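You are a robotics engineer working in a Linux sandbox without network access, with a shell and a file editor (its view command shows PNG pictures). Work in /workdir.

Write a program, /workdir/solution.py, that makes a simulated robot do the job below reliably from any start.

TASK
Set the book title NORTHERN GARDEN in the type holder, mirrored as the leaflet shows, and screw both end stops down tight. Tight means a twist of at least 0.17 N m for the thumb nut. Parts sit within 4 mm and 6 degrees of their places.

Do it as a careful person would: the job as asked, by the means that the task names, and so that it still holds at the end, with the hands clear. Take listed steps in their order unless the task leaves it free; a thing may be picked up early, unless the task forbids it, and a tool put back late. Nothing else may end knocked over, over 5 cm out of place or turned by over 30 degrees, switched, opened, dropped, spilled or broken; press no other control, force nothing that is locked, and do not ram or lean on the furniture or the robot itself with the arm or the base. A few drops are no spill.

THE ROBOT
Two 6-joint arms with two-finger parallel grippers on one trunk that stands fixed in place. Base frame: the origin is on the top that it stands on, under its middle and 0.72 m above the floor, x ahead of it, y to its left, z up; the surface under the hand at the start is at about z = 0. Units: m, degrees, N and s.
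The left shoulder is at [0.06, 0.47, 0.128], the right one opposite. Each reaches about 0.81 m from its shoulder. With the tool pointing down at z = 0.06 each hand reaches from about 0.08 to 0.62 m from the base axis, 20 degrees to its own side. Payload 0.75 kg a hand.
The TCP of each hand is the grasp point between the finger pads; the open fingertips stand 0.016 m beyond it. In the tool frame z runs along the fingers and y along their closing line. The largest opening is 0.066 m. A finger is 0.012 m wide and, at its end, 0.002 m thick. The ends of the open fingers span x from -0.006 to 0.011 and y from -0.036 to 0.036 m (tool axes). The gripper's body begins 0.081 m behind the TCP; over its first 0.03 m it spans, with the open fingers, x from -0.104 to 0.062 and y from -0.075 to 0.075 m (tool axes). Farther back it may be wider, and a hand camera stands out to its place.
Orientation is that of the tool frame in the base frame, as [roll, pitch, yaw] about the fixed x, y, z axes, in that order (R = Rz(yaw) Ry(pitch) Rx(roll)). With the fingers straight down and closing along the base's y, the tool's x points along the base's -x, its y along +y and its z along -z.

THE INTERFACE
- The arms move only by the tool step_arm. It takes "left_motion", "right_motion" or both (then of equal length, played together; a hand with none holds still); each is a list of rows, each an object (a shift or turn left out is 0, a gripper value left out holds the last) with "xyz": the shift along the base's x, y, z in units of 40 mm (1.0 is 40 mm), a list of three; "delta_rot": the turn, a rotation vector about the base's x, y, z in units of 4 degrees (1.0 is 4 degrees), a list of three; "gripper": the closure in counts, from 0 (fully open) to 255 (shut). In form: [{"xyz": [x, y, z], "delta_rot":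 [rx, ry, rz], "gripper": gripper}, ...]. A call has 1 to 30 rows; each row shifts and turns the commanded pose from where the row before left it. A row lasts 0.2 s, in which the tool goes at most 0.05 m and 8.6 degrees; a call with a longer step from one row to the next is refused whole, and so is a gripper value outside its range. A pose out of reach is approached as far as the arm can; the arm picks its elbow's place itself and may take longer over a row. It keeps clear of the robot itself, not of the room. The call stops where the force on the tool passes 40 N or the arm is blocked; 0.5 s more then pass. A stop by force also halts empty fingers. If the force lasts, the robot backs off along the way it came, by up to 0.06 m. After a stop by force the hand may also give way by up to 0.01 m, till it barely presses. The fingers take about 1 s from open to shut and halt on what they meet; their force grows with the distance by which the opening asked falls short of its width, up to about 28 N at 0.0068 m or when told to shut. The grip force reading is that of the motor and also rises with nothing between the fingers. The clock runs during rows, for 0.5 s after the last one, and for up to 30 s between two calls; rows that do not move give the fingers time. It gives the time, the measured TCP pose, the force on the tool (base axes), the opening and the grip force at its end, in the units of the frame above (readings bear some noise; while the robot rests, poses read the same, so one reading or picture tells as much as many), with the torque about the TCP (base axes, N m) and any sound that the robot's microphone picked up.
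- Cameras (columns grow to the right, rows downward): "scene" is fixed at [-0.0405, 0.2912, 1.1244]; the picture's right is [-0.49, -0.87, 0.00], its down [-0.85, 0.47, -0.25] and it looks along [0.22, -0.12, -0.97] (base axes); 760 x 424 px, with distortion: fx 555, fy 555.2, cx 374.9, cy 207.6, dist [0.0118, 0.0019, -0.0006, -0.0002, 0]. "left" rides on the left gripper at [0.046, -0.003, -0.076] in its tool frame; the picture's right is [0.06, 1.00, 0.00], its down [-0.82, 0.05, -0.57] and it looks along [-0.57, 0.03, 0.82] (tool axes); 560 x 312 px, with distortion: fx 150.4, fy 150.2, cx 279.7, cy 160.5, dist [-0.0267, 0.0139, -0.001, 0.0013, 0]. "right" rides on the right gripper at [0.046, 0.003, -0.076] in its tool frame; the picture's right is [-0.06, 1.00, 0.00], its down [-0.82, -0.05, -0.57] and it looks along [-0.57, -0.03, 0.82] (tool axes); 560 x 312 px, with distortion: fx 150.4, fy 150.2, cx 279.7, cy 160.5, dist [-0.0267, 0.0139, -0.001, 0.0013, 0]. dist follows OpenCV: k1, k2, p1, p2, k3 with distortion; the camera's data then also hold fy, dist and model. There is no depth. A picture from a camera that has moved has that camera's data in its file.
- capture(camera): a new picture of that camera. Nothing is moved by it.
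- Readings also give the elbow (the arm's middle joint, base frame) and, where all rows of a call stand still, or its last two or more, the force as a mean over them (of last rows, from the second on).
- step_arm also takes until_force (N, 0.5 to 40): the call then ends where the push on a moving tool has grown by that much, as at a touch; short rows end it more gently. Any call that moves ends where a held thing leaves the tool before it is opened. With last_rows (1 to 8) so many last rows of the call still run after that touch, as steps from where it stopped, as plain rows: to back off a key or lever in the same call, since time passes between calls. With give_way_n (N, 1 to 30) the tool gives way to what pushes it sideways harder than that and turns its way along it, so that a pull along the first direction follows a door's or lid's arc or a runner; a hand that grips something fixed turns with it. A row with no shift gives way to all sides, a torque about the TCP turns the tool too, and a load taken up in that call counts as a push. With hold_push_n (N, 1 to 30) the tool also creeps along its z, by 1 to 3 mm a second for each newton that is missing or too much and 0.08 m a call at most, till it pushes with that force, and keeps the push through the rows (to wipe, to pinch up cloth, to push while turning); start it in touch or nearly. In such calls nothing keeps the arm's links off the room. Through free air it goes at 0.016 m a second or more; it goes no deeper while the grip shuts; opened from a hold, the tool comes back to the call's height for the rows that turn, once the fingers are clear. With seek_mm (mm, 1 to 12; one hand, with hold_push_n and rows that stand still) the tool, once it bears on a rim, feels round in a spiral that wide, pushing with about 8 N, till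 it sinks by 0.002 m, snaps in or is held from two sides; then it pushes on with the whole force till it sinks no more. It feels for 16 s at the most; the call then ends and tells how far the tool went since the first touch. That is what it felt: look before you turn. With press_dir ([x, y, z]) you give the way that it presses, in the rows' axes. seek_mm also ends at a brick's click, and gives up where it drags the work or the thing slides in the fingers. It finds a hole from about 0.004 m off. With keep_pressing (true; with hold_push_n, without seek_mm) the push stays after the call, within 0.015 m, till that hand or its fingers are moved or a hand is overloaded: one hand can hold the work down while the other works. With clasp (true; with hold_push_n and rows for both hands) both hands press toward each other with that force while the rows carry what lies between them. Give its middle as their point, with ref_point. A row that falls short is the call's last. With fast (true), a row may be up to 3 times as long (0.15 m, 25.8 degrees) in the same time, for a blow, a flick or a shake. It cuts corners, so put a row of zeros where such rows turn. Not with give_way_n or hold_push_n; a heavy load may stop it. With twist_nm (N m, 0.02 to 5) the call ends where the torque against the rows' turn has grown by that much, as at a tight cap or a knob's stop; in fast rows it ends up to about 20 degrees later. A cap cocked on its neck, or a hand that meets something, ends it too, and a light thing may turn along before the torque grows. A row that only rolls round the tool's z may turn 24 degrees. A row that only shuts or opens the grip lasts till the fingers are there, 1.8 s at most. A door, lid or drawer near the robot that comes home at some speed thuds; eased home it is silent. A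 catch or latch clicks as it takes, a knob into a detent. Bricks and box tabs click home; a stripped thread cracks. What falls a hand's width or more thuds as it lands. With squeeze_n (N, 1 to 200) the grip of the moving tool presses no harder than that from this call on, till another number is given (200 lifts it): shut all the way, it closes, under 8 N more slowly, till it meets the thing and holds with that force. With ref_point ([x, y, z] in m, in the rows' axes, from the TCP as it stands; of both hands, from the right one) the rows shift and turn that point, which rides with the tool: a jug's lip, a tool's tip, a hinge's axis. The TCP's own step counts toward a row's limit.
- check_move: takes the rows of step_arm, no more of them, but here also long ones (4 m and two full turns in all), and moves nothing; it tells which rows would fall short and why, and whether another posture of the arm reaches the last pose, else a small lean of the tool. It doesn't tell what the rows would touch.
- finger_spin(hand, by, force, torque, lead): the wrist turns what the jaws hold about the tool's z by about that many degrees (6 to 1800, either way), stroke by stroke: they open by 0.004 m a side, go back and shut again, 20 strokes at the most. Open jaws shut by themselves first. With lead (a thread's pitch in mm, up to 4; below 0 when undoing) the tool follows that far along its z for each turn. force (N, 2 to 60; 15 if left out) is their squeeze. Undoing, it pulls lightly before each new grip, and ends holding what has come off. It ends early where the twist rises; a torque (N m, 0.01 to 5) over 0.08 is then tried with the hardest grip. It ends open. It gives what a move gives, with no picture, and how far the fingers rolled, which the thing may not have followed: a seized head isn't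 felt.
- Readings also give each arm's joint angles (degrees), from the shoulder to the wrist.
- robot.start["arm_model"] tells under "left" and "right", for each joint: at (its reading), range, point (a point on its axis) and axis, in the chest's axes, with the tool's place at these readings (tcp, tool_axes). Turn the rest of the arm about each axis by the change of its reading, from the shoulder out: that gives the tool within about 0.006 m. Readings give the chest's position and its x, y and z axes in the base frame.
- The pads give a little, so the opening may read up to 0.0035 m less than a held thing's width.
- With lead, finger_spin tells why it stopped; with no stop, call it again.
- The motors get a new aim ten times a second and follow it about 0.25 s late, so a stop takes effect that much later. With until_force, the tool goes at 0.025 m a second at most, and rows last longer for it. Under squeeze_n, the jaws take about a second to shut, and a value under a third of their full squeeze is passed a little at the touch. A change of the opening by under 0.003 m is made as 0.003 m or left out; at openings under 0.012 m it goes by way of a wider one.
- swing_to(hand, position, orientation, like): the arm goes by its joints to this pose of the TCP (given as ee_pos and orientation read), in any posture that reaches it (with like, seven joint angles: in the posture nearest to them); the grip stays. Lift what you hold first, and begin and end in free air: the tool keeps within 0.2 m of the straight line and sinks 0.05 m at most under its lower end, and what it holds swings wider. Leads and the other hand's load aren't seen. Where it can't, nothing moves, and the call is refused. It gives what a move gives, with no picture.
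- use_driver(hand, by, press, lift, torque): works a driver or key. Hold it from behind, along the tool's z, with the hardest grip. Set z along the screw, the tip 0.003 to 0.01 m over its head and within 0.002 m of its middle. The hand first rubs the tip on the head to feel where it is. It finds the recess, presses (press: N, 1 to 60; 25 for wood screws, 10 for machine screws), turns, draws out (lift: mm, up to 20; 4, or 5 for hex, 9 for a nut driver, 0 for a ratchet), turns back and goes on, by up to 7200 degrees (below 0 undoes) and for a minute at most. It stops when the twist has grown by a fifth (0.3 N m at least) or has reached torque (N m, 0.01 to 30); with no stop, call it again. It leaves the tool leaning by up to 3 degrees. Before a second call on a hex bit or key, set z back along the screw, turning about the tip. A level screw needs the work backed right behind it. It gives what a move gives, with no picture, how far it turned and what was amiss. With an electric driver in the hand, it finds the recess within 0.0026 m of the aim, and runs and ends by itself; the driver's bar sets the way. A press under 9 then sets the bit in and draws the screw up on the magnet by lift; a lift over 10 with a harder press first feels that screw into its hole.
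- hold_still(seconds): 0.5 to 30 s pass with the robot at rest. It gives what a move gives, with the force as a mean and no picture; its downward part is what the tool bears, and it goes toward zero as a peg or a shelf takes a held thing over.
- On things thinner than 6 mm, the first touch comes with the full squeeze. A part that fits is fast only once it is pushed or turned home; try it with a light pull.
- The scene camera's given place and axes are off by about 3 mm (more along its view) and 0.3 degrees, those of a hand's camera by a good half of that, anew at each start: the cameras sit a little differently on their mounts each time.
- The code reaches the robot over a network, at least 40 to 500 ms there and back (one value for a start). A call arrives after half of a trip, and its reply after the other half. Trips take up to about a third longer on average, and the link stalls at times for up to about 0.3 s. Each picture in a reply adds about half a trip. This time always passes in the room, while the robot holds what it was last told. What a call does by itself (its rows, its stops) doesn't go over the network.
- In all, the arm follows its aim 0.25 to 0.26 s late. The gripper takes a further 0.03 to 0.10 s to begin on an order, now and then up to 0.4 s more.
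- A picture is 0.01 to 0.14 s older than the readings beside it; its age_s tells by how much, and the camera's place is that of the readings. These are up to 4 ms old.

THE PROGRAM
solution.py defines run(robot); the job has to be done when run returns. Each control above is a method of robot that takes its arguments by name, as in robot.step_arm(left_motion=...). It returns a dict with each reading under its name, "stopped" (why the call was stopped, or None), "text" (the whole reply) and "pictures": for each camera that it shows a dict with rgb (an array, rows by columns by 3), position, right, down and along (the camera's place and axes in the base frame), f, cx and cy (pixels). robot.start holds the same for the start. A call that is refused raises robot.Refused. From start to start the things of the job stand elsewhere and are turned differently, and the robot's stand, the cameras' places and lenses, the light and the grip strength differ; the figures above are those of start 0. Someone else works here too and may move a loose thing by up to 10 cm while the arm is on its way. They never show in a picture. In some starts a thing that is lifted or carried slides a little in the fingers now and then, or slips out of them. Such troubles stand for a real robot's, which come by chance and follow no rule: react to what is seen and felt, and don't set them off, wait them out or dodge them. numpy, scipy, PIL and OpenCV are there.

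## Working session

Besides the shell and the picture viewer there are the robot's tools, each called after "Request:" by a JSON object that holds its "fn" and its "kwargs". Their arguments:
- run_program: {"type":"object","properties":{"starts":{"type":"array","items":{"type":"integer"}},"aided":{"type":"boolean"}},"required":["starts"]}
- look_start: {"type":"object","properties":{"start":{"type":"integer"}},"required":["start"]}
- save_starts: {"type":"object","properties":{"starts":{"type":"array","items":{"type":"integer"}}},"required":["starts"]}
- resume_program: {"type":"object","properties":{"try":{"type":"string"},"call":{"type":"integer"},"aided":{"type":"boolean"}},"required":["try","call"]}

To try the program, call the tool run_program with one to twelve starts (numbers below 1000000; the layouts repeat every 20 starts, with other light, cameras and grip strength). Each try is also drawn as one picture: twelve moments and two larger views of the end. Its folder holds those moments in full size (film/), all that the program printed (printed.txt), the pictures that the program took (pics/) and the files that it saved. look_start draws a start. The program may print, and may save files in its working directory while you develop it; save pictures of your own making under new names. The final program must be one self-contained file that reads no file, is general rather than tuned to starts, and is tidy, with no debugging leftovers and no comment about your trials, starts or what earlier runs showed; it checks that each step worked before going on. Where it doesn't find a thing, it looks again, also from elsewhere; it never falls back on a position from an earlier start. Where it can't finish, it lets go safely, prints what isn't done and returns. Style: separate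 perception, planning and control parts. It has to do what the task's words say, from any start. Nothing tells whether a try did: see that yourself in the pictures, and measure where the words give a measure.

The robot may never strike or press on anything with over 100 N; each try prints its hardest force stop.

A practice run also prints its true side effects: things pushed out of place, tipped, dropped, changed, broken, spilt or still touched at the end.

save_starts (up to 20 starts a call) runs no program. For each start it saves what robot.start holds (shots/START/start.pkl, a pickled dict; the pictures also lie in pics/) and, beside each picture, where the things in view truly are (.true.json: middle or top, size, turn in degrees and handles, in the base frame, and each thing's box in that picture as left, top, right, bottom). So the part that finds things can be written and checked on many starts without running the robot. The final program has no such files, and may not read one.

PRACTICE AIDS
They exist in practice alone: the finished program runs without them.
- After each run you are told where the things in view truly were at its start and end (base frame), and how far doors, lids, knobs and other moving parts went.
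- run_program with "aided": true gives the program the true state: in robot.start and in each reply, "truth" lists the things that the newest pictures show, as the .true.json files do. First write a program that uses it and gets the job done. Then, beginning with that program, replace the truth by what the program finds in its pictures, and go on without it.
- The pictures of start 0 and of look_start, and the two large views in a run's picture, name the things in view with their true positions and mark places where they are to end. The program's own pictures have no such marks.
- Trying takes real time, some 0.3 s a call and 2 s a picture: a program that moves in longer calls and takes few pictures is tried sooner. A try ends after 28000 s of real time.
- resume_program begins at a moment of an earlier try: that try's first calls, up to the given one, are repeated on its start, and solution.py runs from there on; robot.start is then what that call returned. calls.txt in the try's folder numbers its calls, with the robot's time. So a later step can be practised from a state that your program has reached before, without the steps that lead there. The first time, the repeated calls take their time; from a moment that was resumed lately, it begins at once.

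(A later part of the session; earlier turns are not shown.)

```bash
cd /workdir; ls; wc -l src/*; cat src/a_geom.py; cat src/c_shapes.py
```

```text
ba0.py
cal1.pkl
cal1.py
cal2.py
cal3.pkl
cal3.py
cal4.py
calib.py
calib2.py
calib3.py
devlib.py
drops_020_start1.pkl
drops_020_start2.pkl
drops_020_start3.pkl
drops_020_start4.pkl
drops_020_start5.pkl
drops_020_start6.pkl
ds.pkl
dv.py
e1.py
e2.py
e3.py
ed.py
fing.py
ft.py
ft2.py
geo.py
gly0.py
glyboot.py
kin.py
m1.py
m2.py
m3.py
m4.py
m5.py
m6.py
mk.py
mkds.py
mont.py
o1.txt
o2.txt
ov.py
pics
qd.py
rc.py
rt.py
runs
shots
solution.py
sp.py
src
src_017
src_019
src_021
src_022
st.py
start0
sv.py
t1.py
tl.py
tp.py
tq.py
v
wrap.py
   149 src/a_geom.py
    34 src/b_glyphs.py
   226 src/c_shapes.py
   531 src/d_view.py
   323 src/e_world.py
   248 src/f_plan.py
   172 src/g_arm.py
   541 src/h_job.py
  2224 total
"""Sets the title NORTHERN GARDEN in the type holder and screws both end stops down.

Lengths are in mm and poses are 4 x 4 matrices. The file has four parts: geometry,
perception, planning and control.
"""
import collections
import itertools

import cv2
import numpy as np
from scipy.spatial.transform import Rotation

# ============================================================================ geometry

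DEG = np.pi / 180
SIDES = ("left", "right")


def frame(x=0.0, y=0.0, z=0.0, yaw=0.0):
    """A pose that stands upright at a place, turned by yaw (radians)."""
    c, s = np.cos(yaw), np.sin(yaw)
    return np.array([[c, -s, 0, x], [s, c, 0, y], [0, 0, 1, z], [0, 0, 0, 1.0]])


def step(six):
    """The pose given by a shift and a rotation vector."""
    pose = np.eye(4)
    pose[:3, :3] = cv2.Rodrigues(np.array(six[3:], float))[0]
    pose[:3, 3] = six[:3]
    return pose


def inverse(pose):
    back = np.eye(4)
    back[:3, :3] = pose[:3, :3].T
    back[:3, 3] = -pose[:3, :3].T @ pose[:3, 3]
    return back


def apply(pose, points):
    return np.asarray(points, float) @ pose[:3, :3].T + pose[:3, 3]


def difference(goal, pose):
    """Shift and rotation vector, in base axes, that lead from pose to goal."""
    turn = Rotation.from_matrix(goal[:3, :3] @ pose[:3, :3].T).as_rotvec()
    return np.r_[goal[:3, 3] - pose[:3, 3], turn]


def moved(pose, six):
    """The pose after a shift and a turn about its own origin, both in base axes."""
    result = step(six)
    result[:3, :3] = result[:3, :3] @ pose[:3, :3]
    result[:3, 3] += pose[:3, 3]
    return result


def raised(pose, height):
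    return frame(z=height) @ pose


def tipped(about_x, about_y):
    """A turn about a level axis, in degrees."""
    return step([0, 0, 0, about_x * DEG, about_y * DEG, 0])


def heading(pose):
    return np.arctan2(pose[1, 0], pose[0, 0])


def wrap(angle, period=2 * np.pi):
    return (angle + period / 2) % period - period / 2


def skew(v):
    return np.array([[0, -v[2], v[1]], [v[2], 0, -v[0]], [-v[1], v[0], 0]])


def adjoint(pose):
    """Maps a small motion in the pose's own axes to the same motion about the base origin."""
    result = np.zeros((6, 6))
    result[:3, :3] = result[3:, 3:] = pose[:3, :3]
    result[:3, 3:] = skew(pose[:3, 3]) @ pose[:3, :3]
    return result


DOWN = np.diag([-1.0, 1.0, -1.0, 1.0])


def pointing_down(x, y, z, yaw=0.0):
    return frame(x, y, z, yaw) @ DOWN


def read_pose(reply, side):
    pose = np.eye(4)
    pose[:3, :3] = Rotation.from_euler("xyz", reply[side + "_orientation"], degrees=True).as_matrix()
    pose[:3, 3] = 1000 * np.array(reply[side + "_ee_pos"])
    return pose


class Chain:
    """The kinematics of one arm as its motors read them."""

    USED = [0, 1, 3, 4, 5, 6]

    def __init__(self, start, side):
        model = start["arm_model"][side]
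        chest = np.array(start["chest position"])
        self.rest = np.radians(model["at"])[self.USED]
        self.range = np.radians(model["range"])[self.USED]
        axes = np.array(model["axis"])[self.USED]
        self.axes = axes / np.linalg.norm(axes, axis=1)[:, None]
        self.points = 1000 * (np.array(model["point"])[self.USED] + chest)
        self.tool = np.eye(4)
        self.tool[:3, :3] = Rotation.from_matrix(np.array(model["tool_axes"]).T).as_matrix()
        self.tool[:3, 3] = 1000 * (model["tcp"] + chest)
        self.shoulder = self.points[1]

    def forward(self, joints):
        """The tool's pose, and its motion about the base origin for each joint."""
        pose, motions = np.eye(4), np.empty((6, 6))
        for j in range(6):
            axis, point = pose[:3, :3] @ self.axes[j], apply(pose, self.points[j])
            motions[:3, j], motions[3:, j] = skew(point) @ axis, axis
            turn = step(np.r_[0, 0, 0, axis * (joints[j] - self.rest[j])])
            turn[:3, 3] = point - turn[:3, :3] @ point
            pose = turn @ pose
        return pose @ self.tool, motions

    def guess(self, goal):
        """The resting posture, swung toward the goal and turned like it."""
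        swing = np.subtract(*(np.arctan2(*(pose[:3, 3] - self.points[0])[1::-1]) for pose in (goal, self.tool)))
        joints = self.rest.copy()
        joints[0] += wrap(swing) * np.sign(self.axes[0, 2])
        joints[5] = wrap(joints[5] + (heading(goal) - heading(self.tool) - swing) * np.sign(self.axes[5, 2]))
        return joints

    def solve(self, goal, joints, forward=None):
        """Joint angles near the given ones that reach the goal, or None."""
        joints = np.array(joints, float)
        for _ in range(40):
            pose, motions = (forward or self.forward)(joints)
            error = difference(goal, pose)
            if np.abs(error * [1, 1, 1, 200, 200, 200]).max() < 0.005:
                return joints
            change = np.linalg.solve(adjoint(frame(*-pose[:3, 3])) @ motions, error)
            joints += change * min(1.0, 0.4 / np.abs(change).max())
            joints[2] = max(joints[2], 0.5 * DEG)
        return None

TRAY = 8.0            # height of the surface that the parts stand on
SORT_LENGTH = 21.0    # a sort's size across its row
LETTER_HEIGHT, SHOULDER, SPACER_HEIGHT = 23.0, 20.5, 20.0
SPACER, SPACER_WIDTH = " ", 16.3

# The holder, from the middle of its foot; its rows run along y.
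BASE_TOP, ROW_FLOOR, ROW_RIM = 8.6, 23.2, 31.9
ROW_OFFSET, ROW_WIDTH, ROW_END = 20.4, 22.3, 68.85
STUD_OFFSET, STUD_TOP = 113.0, 29.5
BASE_X, BASE_Y, BLOCK_X, BLOCK_Y = 48.6, 134.5, 43.0, 77.1
DOT_X, DOT_Y, DOT_PITCH, DOT_RADIUS = -43.3, 101.3, 13.1, 4.05

# An end stop, from the foot of its hole; its nose points along -y.
STOP_WIDTH, STOP_PLATE, STOP_HEIGHT = 20.4, 9.0, 31.2
STOP_TAIL, STOP_BACK, STOP_FRONT, STOP_NOSE, NOSE_FOOT = 12.0, 27.2, 35.0, 43.9, 15.3
STOP_HOLE = 3.4
NUT_RADIUS, NUT_HEIGHT, NUT_HOLE = 12.45, 12.1, 2.85
THREAD_TOP, PITCH = 24.6, 1.0
FINGER_TIP, PAD_MIDDLE, PAD_GIVE = 16.0, 3.4, 0.9


class Shape:
    """Edges by which a thing is found in pictures, and boxes that hide what lies behind it.

    A polarity of 1 says that the left side of an edge, seen from above, is the brighter.
    The `telling` points decide whether the thing is there; the others only help to place it.
    A part also has `handles` (middle, closing axis, width) and `rests`: the axes that can point
    up when it lies still, each with the number of quarter turns that it is from standing.
    """

    lean = 24.0    # degrees from which a part that is let go still falls back on its foot

    def __init__(self, name, height, spacing, weight=25.0):
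        self.name, self.height, self.spacing, self.weight = name, height, spacing, weight
        self.points, self.tangents = np.zeros((0, 3)), np.zeros((0, 3))
        self.polarity, self.boxes = np.zeros(0, int), np.zeros((0, 2, 3))
        self.telling, self.helping, self.upright = np.zeros(0, bool), False, self

    def path(self, corners, polarity=0):
        corners = np.array(corners, float)
        legs = np.diff(corners, axis=0)
        ends = np.r_[0, np.cumsum(np.linalg.norm(legs, axis=1))]
        count = max(2, int(round(ends[-1] / self.spacing)))
        along = (np.arange(count) + 0.5) * ends[-1] / count
        leg = np.searchsorted(ends, along) - 1
        direction = legs[leg] / np.diff(ends)[leg, None]
        self.points = np.r_[self.points, corners[leg] + direction * (along - ends[leg])[:, None]]
        self.tangents = np.r_[self.tangents, direction * ends[-1] / count]
        self.polarity = np.r_[self.polarity, np.full(count, polarity)]
        self.telling = np.r_[self.telling, np.full(count, not self.helping)]

    def loop(self, corners, z, polarity=0):
        self.path([(x, y, z) for x, y in list(corners) + [corners[0]]], polarity)

    def circle(self, x, y, z, radius, polarity=0):
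        turns = np.arange(48) * np.pi / 24
        self.loop(np.c_[x + radius * np.cos(turns), y + radius * np.sin(turns)], z, polarity)

    def box(self, one, other, edges=""):
        """A box with its top ("t"), bottom ("b") and vertical ("v") edges as asked."""
        low, high = np.minimum(one, other).astype(float), np.maximum(one, other).astype(float)
        self.boxes = np.r_[self.boxes, [[low, high]]]
        corners = [(low[0], low[1]), (high[0], low[1]), (high[0], high[1]), (low[0], high[1])]
        for a, b in zip(corners, corners[1:] + corners[:1]):
            for letter, start, end in (("t", (*a, high[2]), (*b, high[2])), ("b", (*a, low[2]), (*b, low[2])),
                                       ("v", (*a, low[2]), (*a, high[2]))):
                if letter in edges:
                    self.path([start, end])

    def nearest_rest(self, pose):
        return max(self.rests, key=lambda rest: pose[2, :3] @ rest[1])

    @property
    def corners(self):
        return np.array([c for box in self.boxes for c in itertools.product(*box.T)])

    @property
    def middle(self):
        return self.boxes.mean(axis=(0, 1))

    @property
    def material(self):
        return "brass" if self.upright.name in GLYPHS else "blue" if self.upright.name == "stop" else "steel"


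X, Y, Z = np.eye(3)


def sort_shape(name, width, height, spacing):
    shape = Shape(name, height, spacing)
    shape.width, shape.grip = width, SORT_LENGTH
    shape.handles = [(Z * height / 2, axis, size) for axis, size in ((X, SORT_LENGTH), (Y, width), (Z, height))]
    shape.rests = [(0, Z), (1, X), (1, -X), (1, Y), (1, -Y), (0 if name == SPACER else 2, -Z)]
    return shape


def letter_shape(name):
    width, outline = GLYPHS[name]
    shape = sort_shape(name, width, LETTER_HEIGHT, 1.1)
    shape.loops = [np.array(part.split(), float).reshape(-1, 2) / 10 for part in outline.split("|")]
    for loop in shape.loops:
        shape.loop(loop, LETTER_HEIGHT, polarity=1)
    shape.telling = (width / 2 - np.abs(shape.points[:, 1]) > 2.4) | (np.abs(shape.tangents[:, 1]) > 0.8)
    shape.helping, shape.spacing = True, 2.5
    shape.box((-SORT_LENGTH / 2, -width / 2, 0), (SORT_LENGTH / 2, width / 2, LETTER_HEIGHT - 1), "bv")
    return shape


def spacer_shape():
    shape = sort_shape(SPACER, SPACER_WIDTH, SPACER_HEIGHT, 1.5)
    shape.box((-SORT_LENGTH / 2, -SPACER_WIDTH / 2, 0), (SORT_LENGTH / 2, SPACER_WIDTH / 2, SPACER_HEIGHT), "t")
    shape.helping, shape.spacing = True, 2.5
    shape.box(*shape.boxes[0], "bv")
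    shape.face = [(x, y, SPACER_HEIGHT) for x in (-7, 0, 7) for y in (-5, 0, 5)]
    return shape


def nut_shape():
    shape = Shape("nut", NUT_HEIGHT, 1.3)
    shape.grip = 2 * NUT_RADIUS - 0.4
    shape.circle(0, 0, NUT_HEIGHT, NUT_RADIUS, polarity=1)
    shape.circle(0, 0, NUT_HEIGHT, NUT_HOLE, polarity=-1)
    for x, y in ((11.5, 4.8), (8.8, 8.8), (4.8, 11.5)):
        shape.box((-x, -y, 0), (x, y, NUT_HEIGHT - 0.5))
    shape.face = [(8 * np.cos(t), 8 * np.sin(t), NUT_HEIGHT) for t in np.arange(9) * 0.7]
    shape.handles = [(Z * NUT_HEIGHT / 2, frame(yaw=turn * DEG)[:3, 0], shape.grip) for turn in range(0, 180, 15)]
    shape.rests, shape.lean = [(0, Z), (0, -Z)], 50.0
    return shape


def stop_shape():
    shape = Shape("stop", STOP_HEIGHT, 1.8, weight=40.0)
    shape.grip, half = STOP_WIDTH, STOP_WIDTH / 2
    profile = [(STOP_TAIL, 0), (STOP_TAIL, STOP_PLATE), (-STOP_BACK, STOP_PLATE), (-STOP_BACK, STOP_HEIGHT),
               (-STOP_NOSE, STOP_HEIGHT), (-STOP_NOSE, NOSE_FOOT), (-STOP_FRONT, NOSE_FOOT), (-STOP_FRONT, 0)]
    for x in (-half, half):
        shape.path([(x, y, z) for y, z in profile + profile[:1]])
    for y, z in profile:
        shape.path([(-half, y, z), (half, y, z)])
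    shape.circle(0, 0, STOP_PLATE, STOP_HOLE, polarity=-1)
    shape.box((-half, STOP_TAIL, 0), (half, -STOP_FRONT, STOP_PLATE))
    shape.box((-half, -STOP_BACK, 0), (half, -STOP_FRONT, STOP_HEIGHT))
    shape.box((-half, -STOP_BACK, NOSE_FOOT), (half, -STOP_NOSE, STOP_HEIGHT))
    shape.face = ([(x, y, STOP_HEIGHT) for x in (-6, 6) for y in (-31, -40)]
                  + [(x, y, STOP_PLATE) for x in (-7, 7) for y in (7, -8, -18)])
    plate, _, head = shape.boxes.mean(axis=1)
    shape.handles = [(plate, X, STOP_WIDTH), (head, X, STOP_WIDTH), (head, Y, STOP_NOSE - STOP_BACK),
                     (plate, Y, STOP_TAIL + STOP_FRONT), (plate, Z, STOP_PLATE)]
    shape.rests = [(0, Z), (1, X), (1, -X), (2, tipped(150, 0)[:3, 2])]
    return shape


def fallen_shape(upright):
    """A part as it is known when it may lie any way up: by the edges of its body and the plain skin between them."""
    shape = Shape("fallen " + upright.name, upright.height, 2.5)
    shape.upright, shape.boxes = upright, upright.boxes
    if upright.name == "stop":
        shape.points, shape.tangents, shape.telling = upright.points, upright.tangents, upright.telling
        shape.polarity = 0 * upright.polarity
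    elif upright.name == "nut":
        for z, radius in itertools.product((0, NUT_HEIGHT), (NUT_RADIUS, NUT_HOLE)):
            shape.circle(0, 0, z, radius)
    else:
        shape.boxes = np.zeros((0, 2, 3))
        shape.box(upright.boxes[0, 0], np.minimum(upright.boxes[0, 1], SHOULDER), "tbv")
    skin = []
    for (low, high), normal in itertools.product(shape.boxes, (X, Y, Z, -X, -Y, -Z)):
        for shares in itertools.product(*([(1 + n) / 2] if n else [0.27, 0.5, 0.73] for n in normal)):
            point = low + shares * (high - low)
            covered = ((point + normal > shape.boxes[:, 0]) & (point + normal < shape.boxes[:, 1])).all(axis=1).any()
            if not covered and np.linalg.norm(shape.points - point, axis=1).min() > 3:
                skin.append((point, normal))
    shape.skin, shape.normals = np.array(skin[::len(skin) // 60 + 1]).transpose(1, 0, 2)
    return shape


def holder_shape():
    shape = Shape("holder", ROW_RIM, 3.0, weight=120.0)
    inner, outer = ROW_OFFSET - ROW_WIDTH / 2, ROW_OFFSET + ROW_WIDTH / 2
    shape.box((-BASE_X, -BASE_Y, 0), (BASE_X, BASE_Y, BASE_TOP), "t")
    shape.box((-BLOCK_X, -BLOCK_Y, BASE_TOP), (BLOCK_X, BLOCK_Y, ROW_FLOOR), "bv")
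    shape.box((-inner, -BLOCK_Y, ROW_FLOOR), (inner, BLOCK_Y, ROW_RIM))
    rim = []
    for s in (1, -1):
        shape.box((s * outer, -BLOCK_Y, ROW_FLOOR), (s * BLOCK_X, BLOCK_Y, ROW_RIM))
        shape.box((s * inner, -s * ROW_END, ROW_FLOOR), (s * outer, -s * BLOCK_Y, ROW_RIM))
        row = [(s * outer, s * BLOCK_Y), (s * outer, -s * ROW_END), (s * inner, -s * ROW_END), (s * inner, s * BLOCK_Y)]
        rim += [(s * BLOCK_X, -s * BLOCK_Y), (s * BLOCK_X, s * BLOCK_Y)] + row
        shape.loop(row, ROW_FLOOR)
    shape.loop(rim, ROW_RIM)
    shape.spacing = 1.5
    for s in (1, -1):
        shape.circle(DOT_X, DOT_Y + s * DOT_PITCH / 2, BASE_TOP, DOT_RADIUS)
    return shape


def finger_shape(sign):
    """The outline of a fingertip in the tool frame, with the jaws shut."""
    shape = Shape("finger", 0.0, 1.3)
    outline = [(11.4, 9.3, -1.0), (8.4, 0.6, FINGER_TIP), (8.4, 0.1, FINGER_TIP), (-1.5, 0.1, FINGER_TIP), (-13.8, 3.45, -18.0)]
    shape.path(np.array(outline) * [1, sign, 1], polarity=-sign)
    shape.hull = np.array(outline + [(20, 31, -44), (29, 30, -48), (-30, 7, -55), (-30, 30, -55), (25, 7, -65),
                                     (25, 30, -65)]) * [1, sign, 1]
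    return shape


def finger_bulk(opening):
    """Points on the lower part of both fingers, in the tool frame."""
    sections = ((-1.5, 8.4, 0, FINGER_TIP), (-1.5, 8.4, 2, FINGER_TIP), (-5, 10, 5.5, 7), (-8, 11.5, 9.5, -1), (-14, 15, 18, -18))
    return np.array([(x, sign * (opening / 2 + y), z) for first, last, y, z in sections
                     for x in np.linspace(first, last, 3) for sign in (1, -1)])


def hand_bulk(opening):
    """Points on the rest of the hand, in the tool frame: the upper fingers, the camera and the body."""
    fingers = [(x, sign * (opening / 2 + y), z) for x, z in ((-20, -35), (20, -40), (-30, -55), (29, -50))
               for y in (5, 30) for sign in (1, -1)]
    camera = [(x, y, -72) for x in (46, 64) for y in (-22, 0, 22)]
    body = [(x, y, -81) for x in np.linspace(-104, 62, 9) for y in np.linspace(-75, 75, 9)]
    return np.array(fingers + camera + body)


LETTERS = {name: letter_shape(name) for name in GLYPHS}
SHAPES = {shape.name: shape for shape in [*LETTERS.values(), spacer_shape(), nut_shape(), stop_shape(), holder_shape()]}
FALLEN = {name: fallen_shape(shape) for name, shape in SHAPES.items() if name != "holder"}
```

```bash
cd /workdir; cat src/d_view.py
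```

```text
class View:
    """One picture of a hand's camera, and what can be measured in it."""

    BINS = 16

    def __init__(self, picture):
        self.focal = np.array([picture["f"], picture.get("fy", picture["f"])])
        self.centre = np.array([picture["cx"], picture["cy"]])
        self.distortion = np.array(picture.get("dist", np.zeros(5)), float)
        self.rgb = picture["rgb"]
        self.size = np.array(self.rgb.shape[1::-1])
        self.image = cv2.GaussianBlur(255 * (self.rgb.astype(np.float32) / 255) ** 0.7, (0, 0), 0.6)
        self.blocked = np.zeros(self.rgb.shape[:2], np.uint8)
        self.blocked[int(0.72 * self.size[1]):] = 1
        across, down = (cv2.Sobel(self.image, cv2.CV_32F, *d, scale=0.125) for d in ((1, 0), (0, 1)))
        slopes = [np.cos(a) * across + np.sin(a) * down for a in np.arange(self.BINS // 2) * 2 * np.pi / self.BINS]
        rising = [s.sum(axis=2) / 3 ** 0.5 for s in slopes]
        rising += [-r for r in rising]
        plain = [np.linalg.norm(s, axis=2) for s in slopes] * 2
        strength = np.maximum(np.array(plain + rising, np.float32), 0)
        self.response = strength / (strength + 12)

    @staticmethod
    def given_pose(picture):
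        pose = np.eye(4)
        axes = np.array([picture["right"], picture["down"], picture["along"]]).T
        pose[:3, :3], pose[:3, 3] = Rotation.from_matrix(axes).as_matrix(), 1000 * np.array(picture["position"])
        return pose

    def project(self, points):
        """Pixels of points that are given in the camera's frame."""
        k1, k2, p1, p2, k3 = self.distortion
        depth = np.maximum(points[..., 2], 1.0)
        x, y = np.clip(points[..., 0] / depth, -4, 4), np.clip(points[..., 1] / depth, -4, 4)
        r2 = x * x + y * y
        scale = 1 + r2 * (k1 + r2 * (k2 + r2 * k3))
        bent = np.stack([x * scale + 2 * p1 * x * y + p2 * (r2 + 2 * x * x),
                         y * scale + p1 * (r2 + 2 * y * y) + 2 * p2 * x * y], axis=-1)
        return self.centre + self.focal * bent

    def motion(self, relative, points):
        """How the pixels of a thing's points move with small motions in the thing's frame."""
        seen = apply(relative, points)
        pixels = self.project(seen)
        shifts = np.stack([(self.project(seen + 0.01 * relative[:3, k]) - pixels) / 0.01 for k in range(3)], axis=2)
        return pixels, np.concatenate([shifts, np.cross(points[:, None, :], shifts)], axis=2)

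    def block(self, points):
        hull = cv2.convexHull(np.clip(self.project(points), -3000, 3000).astype(np.int32))
        cv2.fillConvexPoly(self.blocked, hull, 1)
        cv2.polylines(self.blocked, [hull], True, 1, 5)

    def inside(self, pixels, margin=4):
        return ((pixels > margin) & (pixels < self.size - 1 - margin)).all(axis=-1)

    def cells(self, pixels):
        """The rows and columns nearest to pixels."""
        return tuple(np.clip(pixels[..., k] + 0.5, 0, self.size[k] - 1).astype(int) for k in (1, 0))

    def clear(self, pixels):
        return self.inside(pixels) & (self.blocked[self.cells(pixels)] == 0)

    def sample(self, pixels, image=None):
        pixels = pixels.astype(np.float32)
        return cv2.remap(self.image if image is None else image, pixels[..., 0], pixels[..., 1], cv2.INTER_CUBIC,
                         borderMode=cv2.BORDER_REPLICATE)

    def edge_score(self, pixels, normals, polarity, weights):
        """The mean strength of edges at sets of pixels (sets x points x 2)."""
        angle = np.arctan2(normals[:, 1], normals[:, 0]) + np.pi * (polarity > 0)
        channel = np.round(angle * self.BINS / (2 * np.pi)).astype(int) % self.BINS + self.BINS * (polarity != 0)
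        return self.response[(channel, *self.cells(pixels))] @ (weights / weights.sum())

    def render(self, boxes):
        """For each pixel: the depth of the nearest box (corners and pose), its number, and the axis of its face."""
        pixels = np.stack(np.meshgrid(*map(np.arange, self.size)), axis=2).astype(np.float32)
        rays = cv2.undistortPoints(((pixels - self.centre) / self.focal).reshape(-1, 1, 2), np.eye(3), self.distortion)
        rays = np.dstack([rays.reshape(pixels.shape), np.ones(pixels.shape[:2])])
        depth, number, axis = (np.full(pixels.shape[:2], value) for value in (np.inf, -1, 0))
        for k, (box, pose) in enumerate(boxes):
            corners = apply(pose, list(itertools.product(*box.T)))
            if corners[:, 2].max() > 10:
                window = tuple(slice(cells.min(), cells.max() + 1) for cells in self.cells(self.project(corners)))
                ends = (box - inverse(pose)[:3, 3])[:, None, None] / (rays[window] @ pose[:3, :3] + 1e-9)
                enter, leave = ends.min(axis=0), ends.max(axis=0).min(axis=2)
                hit = (enter.max(axis=2) < np.minimum(leave, depth[window])) & (leave > 0)
                depth[window][hit], number[window][hit], axis[window][hit] = enter[hit].max(axis=1), k, enter[hit].argmax(axis=1)
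        return depth, number, axis

    def tint(self, material):
        """From -1 to 1, how much each pixel looks like a material."""
        red, green, blue = self.image.transpose(2, 0, 1)
        total = red + green + blue + 30
        if material == "brass":
            tint = np.maximum(((np.minimum(red, 1.3 * green) - blue) / total - 0.1) / 0.08, np.minimum((total - 690) / 60, 0.3))
        elif material == "blue":
            tint = ((blue - np.maximum(red, 0.85 * green)) / total - 0.07) / 0.04
        else:
            tint = np.minimum(2 - (np.abs(2 * green - red - blue) + 0.5 * np.abs(red - blue)) / total / 0.03, (total - 280) / 100)
        return np.clip(tint, -1, 1)

    def find_edges(self, pixels, normals, polarity, reach):
        """The likeliest edge on each normal within reach: where it is, and how clear."""
        offsets = np.arange(-reach - 1, reach + 1.01, 0.5)
        line = pixels[:, None] + offsets[None, :, None] * normals[:, None]
        side = 0.8 * normals[:, None, ::-1] * [1, -1]
        profile = (self.sample(line - side) + self.sample(line) + self.sample(line + side)) / 3
        slope = profile[:, 2:] - profile[:, :-2]
        strength = np.where(polarity[:, None] == 0, np.linalg.norm(slope, axis=2),
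                            -polarity[:, None] * slope.sum(axis=2) / 3 ** 0.5)
        before, at, after = strength[:, :-2], strength[:, 1:-1], strength[:, 2:]
        merit = np.where((at >= before) & (at > after), np.minimum(at, 30), 0) * np.exp(-(offsets[2:-2] / reach) ** 2)
        rows, best = np.arange(len(pixels)), merit.argmax(axis=1)
        before, at, after = before[rows, best], at[rows, best], after[rows, best]
        offset = offsets[2:-2][best] + np.clip(0.25 * (before - after) / np.minimum(before - 2 * at + after, -1e-6), -0.5, 0.5)
        return pixels + offset[:, None] * normals, np.clip((at - 2.5) / 7, 0, 1) * (merit.max(axis=1) > 0)


def hidden(eye, points, boxes):
    """Which points lie behind or within any of the boxes."""
    rays = (points - eye)[:, None, :]
    rays = np.where(np.abs(rays) < 1e-9, 1e-9, rays)
    one, other = (boxes[:, 0] + 0.02 - eye) / rays, (boxes[:, 1] - 0.02 - eye) / rays
    enter, leave = np.minimum(one, other).max(axis=2), np.maximum(one, other).min(axis=2)
    return ((np.minimum(leave, 1) - np.maximum(enter, 0)) * np.linalg.norm(rays, axis=2) > 0.4).any(axis=1)


def room(scene, points):
    """The distance from each point to the nearest thing of a scene."""
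    nearest = np.full(np.shape(points)[:-1], np.inf)
    for shape, pose in scene:
        own = apply(inverse(pose), points)
        for low, high in shape.boxes:
            nearest = np.minimum(nearest, np.linalg.norm(own - np.clip(own, low, high), axis=-1))
    return nearest


class Sighting:
    """The edges of one shape, matched in one picture. Poses are in the camera's frame."""

    def __init__(self, view, shape, relative, others=()):
        self.view, self.shape, self.relative, self.quality = view, shape, relative, 0.0
        seen = apply(relative, shape.points)
        pixels = view.project(seen)
        keep = np.flatnonzero((view.inside(pixels) if shape.name == "finger" else view.clear(pixels))
                              & (seen[:, 2] > 25) & (np.linalg.norm(seen, axis=1) < 420))
        for other, pose in [(shape, relative), *others]:
            if len(keep) and len(other.boxes):
                back = inverse(pose)
                keep = keep[~hidden(back[:3, 3], apply(back, seen[keep]), other.boxes)]
        outline = pixels[keep[shape.telling[keep]]]
        if shape.helping and len(outline):
            gaps = np.linalg.norm(pixels[keep, None] - outline, axis=2).min(axis=1)
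            keep = keep[shape.telling[keep] | (shape.polarity[keep] != 0) | (gaps > 2.5)]
        self.points, self.tangents, self.polarity = shape.points[keep], shape.tangents[keep], shape.polarity[keep]
        self.weights = np.minimum(np.linalg.norm(view.project(apply(relative, self.points + self.tangents))
                                                 - pixels[keep], axis=1) / 1.5, 1.5)
        self.telling = shape.telling[keep]
        self.share = self.telling.sum() / shape.telling.sum()
        self.grain = np.linalg.norm(relative[:3, 3]) ** 2 / max(relative[2, 3], 1.0) / view.focal[0]
        self.usable = self.weights @ self.telling > 12
        eye = inverse(relative)[:3, 3]
        self.plain = self.share > 0.5 and self.grain < 1.8 and np.hypot(*eye[:2]) < eye[2] - shape.height

    def layout(self):
        pixels, motion = self.view.motion(self.relative, self.points)
        along = np.einsum("nij,nj->ni", motion[:, :, :3], self.tangents)
        along /= np.linalg.norm(along, axis=1)[:, None] + 1e-9
        return pixels, along[:, ::-1] * [-1, 1], motion

    def search(self, spread):
        """Moves to the best place along the three motions that are least certain in the picture."""
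        few = slice(None, None, len(self.points) // 160 + 1)
        pixels, normals, motion = (part[few] for part in self.layout())
        values, vectors = np.linalg.eigh(spread)
        root = vectors * np.sqrt(np.maximum(values, 0))
        _, sizes, turns = np.linalg.svd((motion @ root).reshape(-1, 6) / np.sqrt(len(pixels)), full_matrices=False)
        grids = []
        for size, most in zip(sizes[:3], (16, 16, 6)):
            count = int(min(most, np.ceil(3 * size / 0.9)))
            grids.append(np.linspace(-3, 3, 2 * count + 1) if size > 0.2 else np.zeros(1))
        trials = np.array(np.meshgrid(*grids)).reshape(3, -1).T
        changes = trials @ (root @ turns[:3].T).T
        shifted = pixels + (changes @ motion.reshape(-1, 6).T).reshape(len(trials), -1, 2).astype(np.float32)
        scores = self.view.edge_score(shifted, normals, self.polarity[few], self.weights[few] + 1e-6)
        best = np.argmax(scores * (1 - 0.012 * (trials ** 2).sum(axis=1)))
        self.relative = self.relative @ step(changes[best])
        return scores[best]

    def refine(self, spread, reaches=(3.0, 2.0, 1.5, 1.5)):
        total = np.zeros(6)
        for reach in reaches:
            pixels, self.normals, _ = self.layout()
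            self.found, clarity = self.view.find_edges(pixels, self.normals, self.polarity, reach)
            for _ in range(2):
                misses = self.misses(self.relative)[0]
                if self.shape.name in LETTERS or self.shape.name == SPACER:
                    misses = self.discount_swell(misses, self.weights * clarity * (np.abs(misses) < 2))
                self.trust = self.weights * clarity / (1 + (3 * misses / reach) ** 2) ** 2
                self.trust /= 0.2 ** 2 * (1 + self.trust.sum() / self.shape.weight)
                stiffness, pull, _ = self.equations(self.relative)
                change = np.linalg.solve(np.eye(6) + spread @ stiffness, spread @ (pull + stiffness @ total)) - total
                self.relative, total = self.relative @ step(change), total + change
        self.fits = clarity * np.exp(-(self.misses(self.relative)[0] / 0.8) ** 2)
        weights = self.weights * self.telling
        mean = np.average(self.fits, weights=weights)
        directed = weights * (self.tangents[:, :2] ** 2).T / (self.tangents ** 2).sum(axis=1)
        self.quality = ((directed @ self.fits + 4 * mean) / (directed.sum(axis=1) + 4)).min()
        self.cost = self.equations(self.relative)[2]
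        return self

    def discount_swell(self, misses, weights):
        """Blur makes a bright face look wider or narrower; that says nothing about its place."""
        outline = (self.telling | (self.polarity != 0)).astype(float)
        design = np.c_[outline, self.normals]
        weighted = design.T * weights * outline
        swell = np.linalg.solve(weighted @ design + 3 * np.eye(3), weighted @ misses)[0] * outline
        self.found = self.found + swell[:, None] * self.normals
        return misses - swell

    def misses(self, relative):
        pixels, motion = self.view.motion(relative, self.points)
        return ((pixels - self.found) * self.normals).sum(axis=1), np.einsum("ni,nij->nj", self.normals, motion)

    def equations(self, relative):
        misses, slopes = self.misses(relative)
        return slopes.T @ (slopes * self.trust[:, None]), -slopes.T @ (self.trust * misses), self.trust @ misses ** 2


def spreads(*sigmas):
    """A covariance from three lengths and three angles in degrees."""
    return np.diag((np.array(sigmas) * [1, 1, 1, DEG, DEG, DEG]) ** 2)


class GlyphReader:
    """Tells which letter a face shows, and how it is turned, by correlation."""

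    HALF, TURNS, SHIFT = 13, 48, 4

    def __init__(self):
        self.kinds, faces, masks = [], [], []
        size = 2 * self.HALF + 1
        for shape in LETTERS.values():
            body = shape.boxes[0][:, :2] * 0.97
            outline = [np.array([body[0], (body[1, 0], body[0, 1]), body[1], (body[0, 0], body[1, 1])])]
            for yaw in np.arange(self.TURNS) * 2 * np.pi / self.TURNS:
                drawn = []
                for loops in (shape.loops, outline):
                    fine = np.zeros((size * 4, size * 4), np.float32)
                    turned = [(loop @ frame(yaw=yaw)[:2, :2].T + self.HALF + 0.375) * 64 for loop in loops]
                    cv2.fillPoly(fine, [np.round(t).astype(np.int32) for t in turned], 1.0, shift=4)
                    drawn.append(cv2.resize(fine, (size, size), interpolation=cv2.INTER_AREA))
                faces.append([cv2.GaussianBlur(drawn[0], (0, 0), blur).ravel() for blur in (0.7, 1.5)])
                masks.append(drawn[1].ravel())
                self.kinds.append((shape.name, yaw))
        self.masks = np.array(masks) / np.sum(masks, axis=1)[:, None]
        faces = np.array(faces).transpose(1, 0, 2)
        faces -= (faces * self.masks).sum(axis=2, keepdims=True)
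        self.faces = faces * self.masks / np.sqrt((faces ** 2 * self.masks).sum(axis=2, keepdims=True))

    def read(self, view, camera, place):
        """The letter near a place: its name, pose, correlation and lead over the next best."""
< truncated lines 265-294 >
...    valid &= self.view.sample(pixels, known) == 0
        return places, self.view.sample(pixels), valid

    def holders(self):
        """Sightings of the holder at the poses that would fit a pair of red dots."""
        lever = adjoint(frame(DOT_X, DOT_Y))
        spread = lever @ spreads(2, 2, 10, 2.5, 2.5, 3.5) @ lever.T
        places, colours, valid = self.top_view(TRAY + BASE_TOP)
        redness = cv2.GaussianBlur(colours[..., 0] - colours[..., 1:].max(axis=2), (0, 0), 1.5)
        redness -= cv2.morphologyEx(redness, cv2.MORPH_OPEN, np.ones((15, 15)))
        valid &= colours[..., 0] > 1.25 * colours[..., 1:].max(axis=2)
        dots = places[(redness == cv2.dilate(redness, np.ones((9, 9)))) & (redness > 20) & valid][:30]
        for one, other in itertools.permutations(dots, 2):
            if abs(np.linalg.norm(one - other) - DOT_PITCH) < 3:
                pose = frame(*(one + other)[:2] / 2, TRAY, np.arctan2(*(one - other)[1::-1]) - np.pi / 2)
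                yield self.attempt(SHAPES["holder"], pose @ frame(-DOT_X, -DOT_Y), spread)

    def attempt(self, shape, pose, spread):
        """The sighting of a shape that is supposed to be near a pose."""
        sighting = Sighting(self.view, shape, self.back @ pose)
        for scale in (1.0, 0.3):
            if sighting.usable:
                sighting.search(spread * scale)
                sighting = Sighting(self.view, shape, sighting.relative)
        return sighting.refine(spread) if sighting.usable else sighting

    def parts(self, known):
        """Sightings of small parts, outside the known area of the picture."""
        places, colours, valid = self.top_view(TRAY + 19, known)
        if valid.sum() < 500:
            return
        greenness = colours[..., 1] - np.maximum(colours[..., 0], colours[..., 2])
        oddness = cv2.GaussianBlur(colours.max(axis=2) - 2 * greenness, (0, 0), 4)
        oddness -= cv2.morphologyEx(oddness, cv2.MORPH_OPEN, cv2.getStructuringElement(cv2.MORPH_ELLIPSE, (37, 37)))
        peaks = (oddness == cv2.dilate(oddness, np.ones((19, 19)))) & (oddness > 20) & valid
        eye = self.camera[:3, 3]
        for _, row, column in sorted(zip(-oddness[peaks], *np.nonzero(peaks)))[:40]:
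            ray = places[row, column] - eye
            red, _, blue = colours[max(row - 3, 0):row + 4, max(column - 3, 0):column + 4].mean(axis=(0, 1))
            found = []
            if blue < 1.35 * red:
                place = eye + ray * (TRAY + LETTER_HEIGHT - eye[2]) / ray[2]
                name, pose, score, _ = self.reader.read(self.view, self.camera, place)
                if score > 0.65:
                    name, pose, score, _ = self.reader.read(self.view, self.camera, apply(pose, (0, 0, LETTER_HEIGHT)))
                found = self.confirmed(LETTERS[name], pose) if score > 0.8 else []
            if not found:
                for name in (SPACER, "nut") if blue < 1.35 * red else ("stop",):
                    found += self.confirmed(SHAPES[name], self.best_turn(SHAPES[name], ray))
            yield from found

    def confirmed(self, shape, pose):
        """The sighting of a proposed part, in a list that is empty if edges or colours speak against it."""
        sighting = self.attempt(shape, pose, spreads(1, 1, 1, 1, 1, 3))
        pose = self.camera @ sighting.relative
        whole = sighting.share > (0.45 if shape.name == "stop" else 0.9)
        sure = whole and sighting.quality > (0.5 if shape.name == "stop" else 0.7)
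        return [sighting] if sure and (shape.name in LETTERS or self.right_colour(shape, pose) > 0.75) and self.on_tray(pose) else []

    def best_turn(self, shape, ray):
        eye = self.camera[:3, 3]
        middle = np.mean(shape.face, axis=0)
        place = eye + ray * (TRAY + middle[2] - eye[2]) / ray[2]
        yaws = {"stop": np.arange(0, 360, 12), SPACER: np.arange(0, 180, 10), "nut": [0]}[shape.name]
        slack = 6.0 if shape.name == "stop" else 2.0
        best = (-1.0, frame(*place[:2], TRAY))
        for yaw in yaws:
            trial = Sighting(self.view, shape, self.back @ frame(*place, yaw * DEG) @ frame(*-middle))
            if trial.usable:
                score = trial.search(spreads(slack, slack, 0, 0, 0, 0))
                pose = self.camera @ trial.relative
                score *= 0.3 + self.right_colour(shape, pose)
                best = max(best, (score, pose), key=lambda b: b[0])
        return best[1]

    def on_tray(self, pose):
        """Whether much of the ground round a place is green."""
        ring = [(24 * np.cos(t), 24 * np.sin(t), 0) for t in np.arange(16) * np.pi / 8]
        pixels = self.view.project(apply(self.back @ pose, ring))
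        red, green, blue = self.view.sample(pixels[None])[0].T
        return np.mean(((green > 1.06 * red) & (2 * green > 1.08 * (red + blue)))[self.view.clear(pixels)].tolist() or 0) > 0.35

    def right_colour(self, shape, pose):
        """The share of a part's face that has the part's colour."""
        colours = self.view.sample(self.view.project(apply(self.back @ pose, shape.face))[None])[0] + 1
        red, green, blue = colours.T
        if shape.name == "stop":
            return np.mean((blue > 1.45 * red) & (blue > 1.15 * green))
        level = np.median(green)
        return np.mean((np.abs(green / level - 1) < 0.13) & (np.abs(2 * green / (red + blue) - 1) < 0.07)
                       & (np.abs(blue / red - 1) < 0.2) & (level > 70))


class Clue:
    """What one picture shows of a material, apart from the things that are known.

    A scene is a list of the shapes and poses of those things.
    """

    def __init__(self, view, camera, scene, material):
        self.view, self.eye, self.back = view, camera[:3, 3], inverse(camera)
        boxes = [(shape, box, self.back @ pose) for shape, pose in scene for box in shape.boxes]
        self.depth, number, axis = view.render([entry[1:] for entry in boxes])
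        alike, letter, metal = np.array([(shape.material == material and box[1, 2] != BASE_TOP, shape.name in LETTERS,
                                          shape.name == "holder") for shape, box, _ in boxes] + [(False,) * 3])[number].transpose(2, 0, 1)
        glyph, tint = letter & (axis == 2), view.tint(material)
        seams = cv2.morphologyEx((3 * number + axis).astype(np.int16), cv2.MORPH_GRADIENT, np.ones((4, 4))) != 0
        self.tint = np.where(glyph, cv2.GaussianBlur(tint, (0, 0), 2.5), np.minimum(tint, 1 - alike)).astype(np.float32)
        self.promise, self.roughness = np.maximum(self.tint, 0), view.response[:View.BINS // 2].max(axis=0)
        self.edges = view.response[:View.BINS // 2] * (1 - np.float32(0.3) * (seams & alike))
        if material == "steel":
            self.promise = np.maximum(self.promise, 2.5 * (self.roughness - 0.2) * (metal & alike & ~seams))
            self.tint = np.minimum(tint, 0.5)
        view.response = None

    def locate(self, points):
        """The pixels of points; which of them are in view, and which lie behind a known thing."""
        seen = apply(self.back, points)
        pixels = self.view.project(seen)
        return pixels, self.view.clear(pixels), seen[..., 2] > self.depth[self.view.cells(pixels)] + 3


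class Hunt:
    """Finds a fallen part in any posture, from its colour and its edges in several pictures."""

    QUARTER_TURNS = Rotation.create_group("O").as_matrix().round()
    MERIT = np.array([1, -0.5, 0.25])    # of its edges, of edges on its skin, and of its colour

    def __init__(self, name):
        self.shape, self.clues, self.scene, self.random = FALLEN[name], [], [], np.random.default_rng(0)
        octants = self.shape.middle + 300 * np.array(list(itertools.product((-1, 1), repeat=3)))
        self.facing = np.array([~hidden(eye, self.shape.points, self.shape.boxes) for eye in octants])

    def add(self, view, camera, scene):
        self.scene = scene
        self.clues.append(Clue(view, camera, scene, self.shape.material))

    def places(self, centre, reach):
        """Where something of the part's look and size lies on what is known, the likeliest first."""
        offsets = np.arange(-reach - 30, reach + 30.1, 2)
        places = np.stack(np.broadcast_arrays(centre[0] + offsets, centre[1] + offsets[:, None], TRAY + 11), axis=2)
        for shape, pose in self.scene:
            own = apply(inverse(pose), places)[..., :2]
            for low, high in shape.boxes if shape is shape.upright else ():
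                above = ((own > low[:2] - 2) & (own < high[:2] + 2)).all(axis=2)
                places[above, 2] = np.maximum(places[above, 2], pose[2, 3] + high[2] + 11)
        total, count = np.zeros((2, *places.shape[:2]), np.float32)
        for clue in self.clues:
            pixels, clear, behind = clue.locate(places)
            valid = clear & ~behind & (np.linalg.norm(places[..., :2] - clue.eye[:2], axis=2) < 1.3 * clue.eye[2])
            total += valid * clue.view.sample(pixels, clue.promise)
            count += valid
        blobs = cv2.GaussianBlur(total / np.maximum(count, 1.3), (0, 0), 3)
        blobs -= cv2.morphologyEx(blobs, cv2.MORPH_OPEN, cv2.getStructuringElement(cv2.MORPH_ELLIPSE, (23, 23)))
        distance = np.hypot(offsets, offsets[:, None]) / reach
        peaks = (blobs == cv2.dilate(blobs, np.ones((13, 13)))) & (blobs > 0.13) & (distance < 1)
        return places[peaks][np.argsort((0.2 * distance - blobs)[peaks])]

    def near(self, place):
        """The pictures that show a place best."""
        clues = [clue for clue in self.clues if clue.locate(place)[1]]
        return sorted(clues, key=lambda clue: np.linalg.norm(clue.eye - place))[:7]

    def score(self, turns, middles, clues):
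        """For each of many poses: how strong the edges are, how rough the skin is, and how right its colour."""
        shape, sums, totals = self.shape, np.zeros((3, len(turns))), np.zeros((3, len(turns)))
        points, tangents, skin, normals = (part @ turns.transpose(0, 2, 1) for part in (
            shape.points - shape.middle, shape.tangents, shape.skin - shape.middle, shape.normals))
        for clue in clues:
            rays = (clue.eye - middles) / np.linalg.norm(clue.eye - middles, axis=1)[:, None]
            pixels, clear, behind = clue.locate(points + middles[:, None])
            along = tangents @ clue.view.motion(clue.back, middles[:1])[1][0, :, :3].T
            weights = self.facing[(np.einsum("ni,nij->nj", rays, turns) > 0) @ [4, 2, 1]] * clear * np.linalg.norm(along, axis=2)
            channel = np.round(np.arctan2(along[..., 0], -along[..., 1]) * View.BINS / (2 * np.pi)).astype(int) % len(clue.edges)
            edges = (clue.edges[(channel, *clue.view.cells(pixels))] * weights * ~behind).sum(axis=1)
            length = (weights * (1 - 0.7 * behind)).sum(axis=1)
            pixels, clear, behind = clue.locate(skin + middles[:, None])
            weights = np.maximum(np.einsum("ni,nki->nk", rays, normals) - 0.25, 0) * clear * ~behind
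            cells = clue.view.cells(pixels)
            sums += [edges, (clue.roughness[cells] * weights).sum(axis=1), (clue.tint[cells] * weights).sum(axis=1)]
            totals += [length, weights.sum(axis=1), weights.sum(axis=1)]
        return (sums + [[0], [1], [0]]) / (totals + [[10], [2], [2]])

    def fit(self, place):
        """The merit of the pose near a place that suits the pictures best, and that pose, by a random search."""
        clues, random = self.near(place), self.random

        def merit():
            return self.MERIT @ self.score(turns, middles, clues)

        level = Rotation.from_euler("z", random.uniform(0, 2 * np.pi, (1200, 1))).as_matrix() @ np.tile(self.QUARTER_TURNS, (50, 1, 1))
        turns = np.r_[level, Rotation.from_quat(random.normal(size=(1200, 4))).as_matrix()]
        middles = place + random.normal(0, 0.07 * np.ptp(self.shape.skin, axis=0).max() + 2, (len(turns), 3))
        merits = merit()
        for size, count in zip(np.geomspace(2.5, 0.3, 14), np.geomspace(48, 3, 14).astype(int)):
            best = np.argsort(-merits)[:count]
            changes = random.normal(0, size, (2, count, 24, 3)) * (random.random((2, count, 24, 3)) < 0.6)
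            changes[:, :, 0] = 0
            turns = Rotation.from_rotvec(changes[0].reshape(-1, 3) * 3.5 * DEG).as_matrix() @ turns[best].repeat(24, axis=0)
            middles = (middles[best, None] + changes[1]).reshape(-1, 3)
            merits = merit()
            best = merits.reshape(count, 24).argmax(axis=1) + 24 * np.arange(count)
            turns, middles, merits = turns[best], middles[best], merits[best]
        best = merits.argmax()
        return merits[best], self.pose(turns[best], middles[best])

    def pose(self, turn, middle):
        pose = frame(*middle - turn @ self.shape.middle)
        pose[:3, :3] = turn
        return pose

    def likeness(self, letter, pose, clues):
        """How much the face of a letter in that pose looks like its glyph; middling if it is hidden."""
        drawn = cv2.fillPoly(np.zeros((120, 120), np.float32), [np.round(4 * loop + 60).astype(np.int32) for loop in letter.loops], 1.0)
        grid = np.array(list(itertools.product(np.arange(-9, 9.1), np.arange(1.5 - letter.width / 2, letter.width / 2 - 1.4))))
        strokes = cv2.GaussianBlur(drawn, (0, 0), 4)[tuple((4 * grid + 60).astype(int).T[::-1])]
        strokes = (strokes - strokes.mean()) / strokes.std()
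        face = apply(pose, np.c_[grid, np.full(len(grid), LETTER_HEIGHT - 0.5)])
        total, weight = 0.034 - 0.004 * abs(pose[2, 2]), 0.1
        for clue in clues:
            ray, (pixels, clear, behind) = clue.eye - face.mean(axis=0), clue.locate(face)
            squareness = ray @ pose[:3, 2] / np.linalg.norm(ray)
            if squareness > 0.3 and clear.all() and behind.mean() < 0.25:
                greys = clue.view.sample(pixels + np.array(list(itertools.product((-1, 0, 1), repeat=2)))[:, None]).mean(axis=2)
                share = (squareness * 150 / np.linalg.norm(ray)) ** 2
                total += share * (greys @ strokes / len(grid) / np.maximum(greys.std(axis=1), 15)).max()
                weight += share
        return total / weight

    def read(self, pose, names):
        """Which of the letters a block is, and its pose with the face where the glyph is."""
        middle = apply(pose, self.shape.middle)
        clues, turns = self.near(middle), pose[:3, :3] @ self.QUARTER_TURNS
        edges = self.score(turns, np.tile(middle, (len(turns), 1)), clues)[0]
        options = [(self.likeness(LETTERS[name], self.pose(turn, middle), clues) - 0.15 * max(turn[2, 2], 0) + 0.5 * edge,
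                    name, self.pose(turn, middle)) for turn, edge in zip(turns, edges) for name in names]
        trace("   faces", *(f"{o[0]:.2f}{o[1]}{np.round(o[2][:3, 2], 1)}" for o in sorted(options, key=lambda o: -o[0])[:9:2]))
        return max(options, key=lambda option: option[0])[1:]
```

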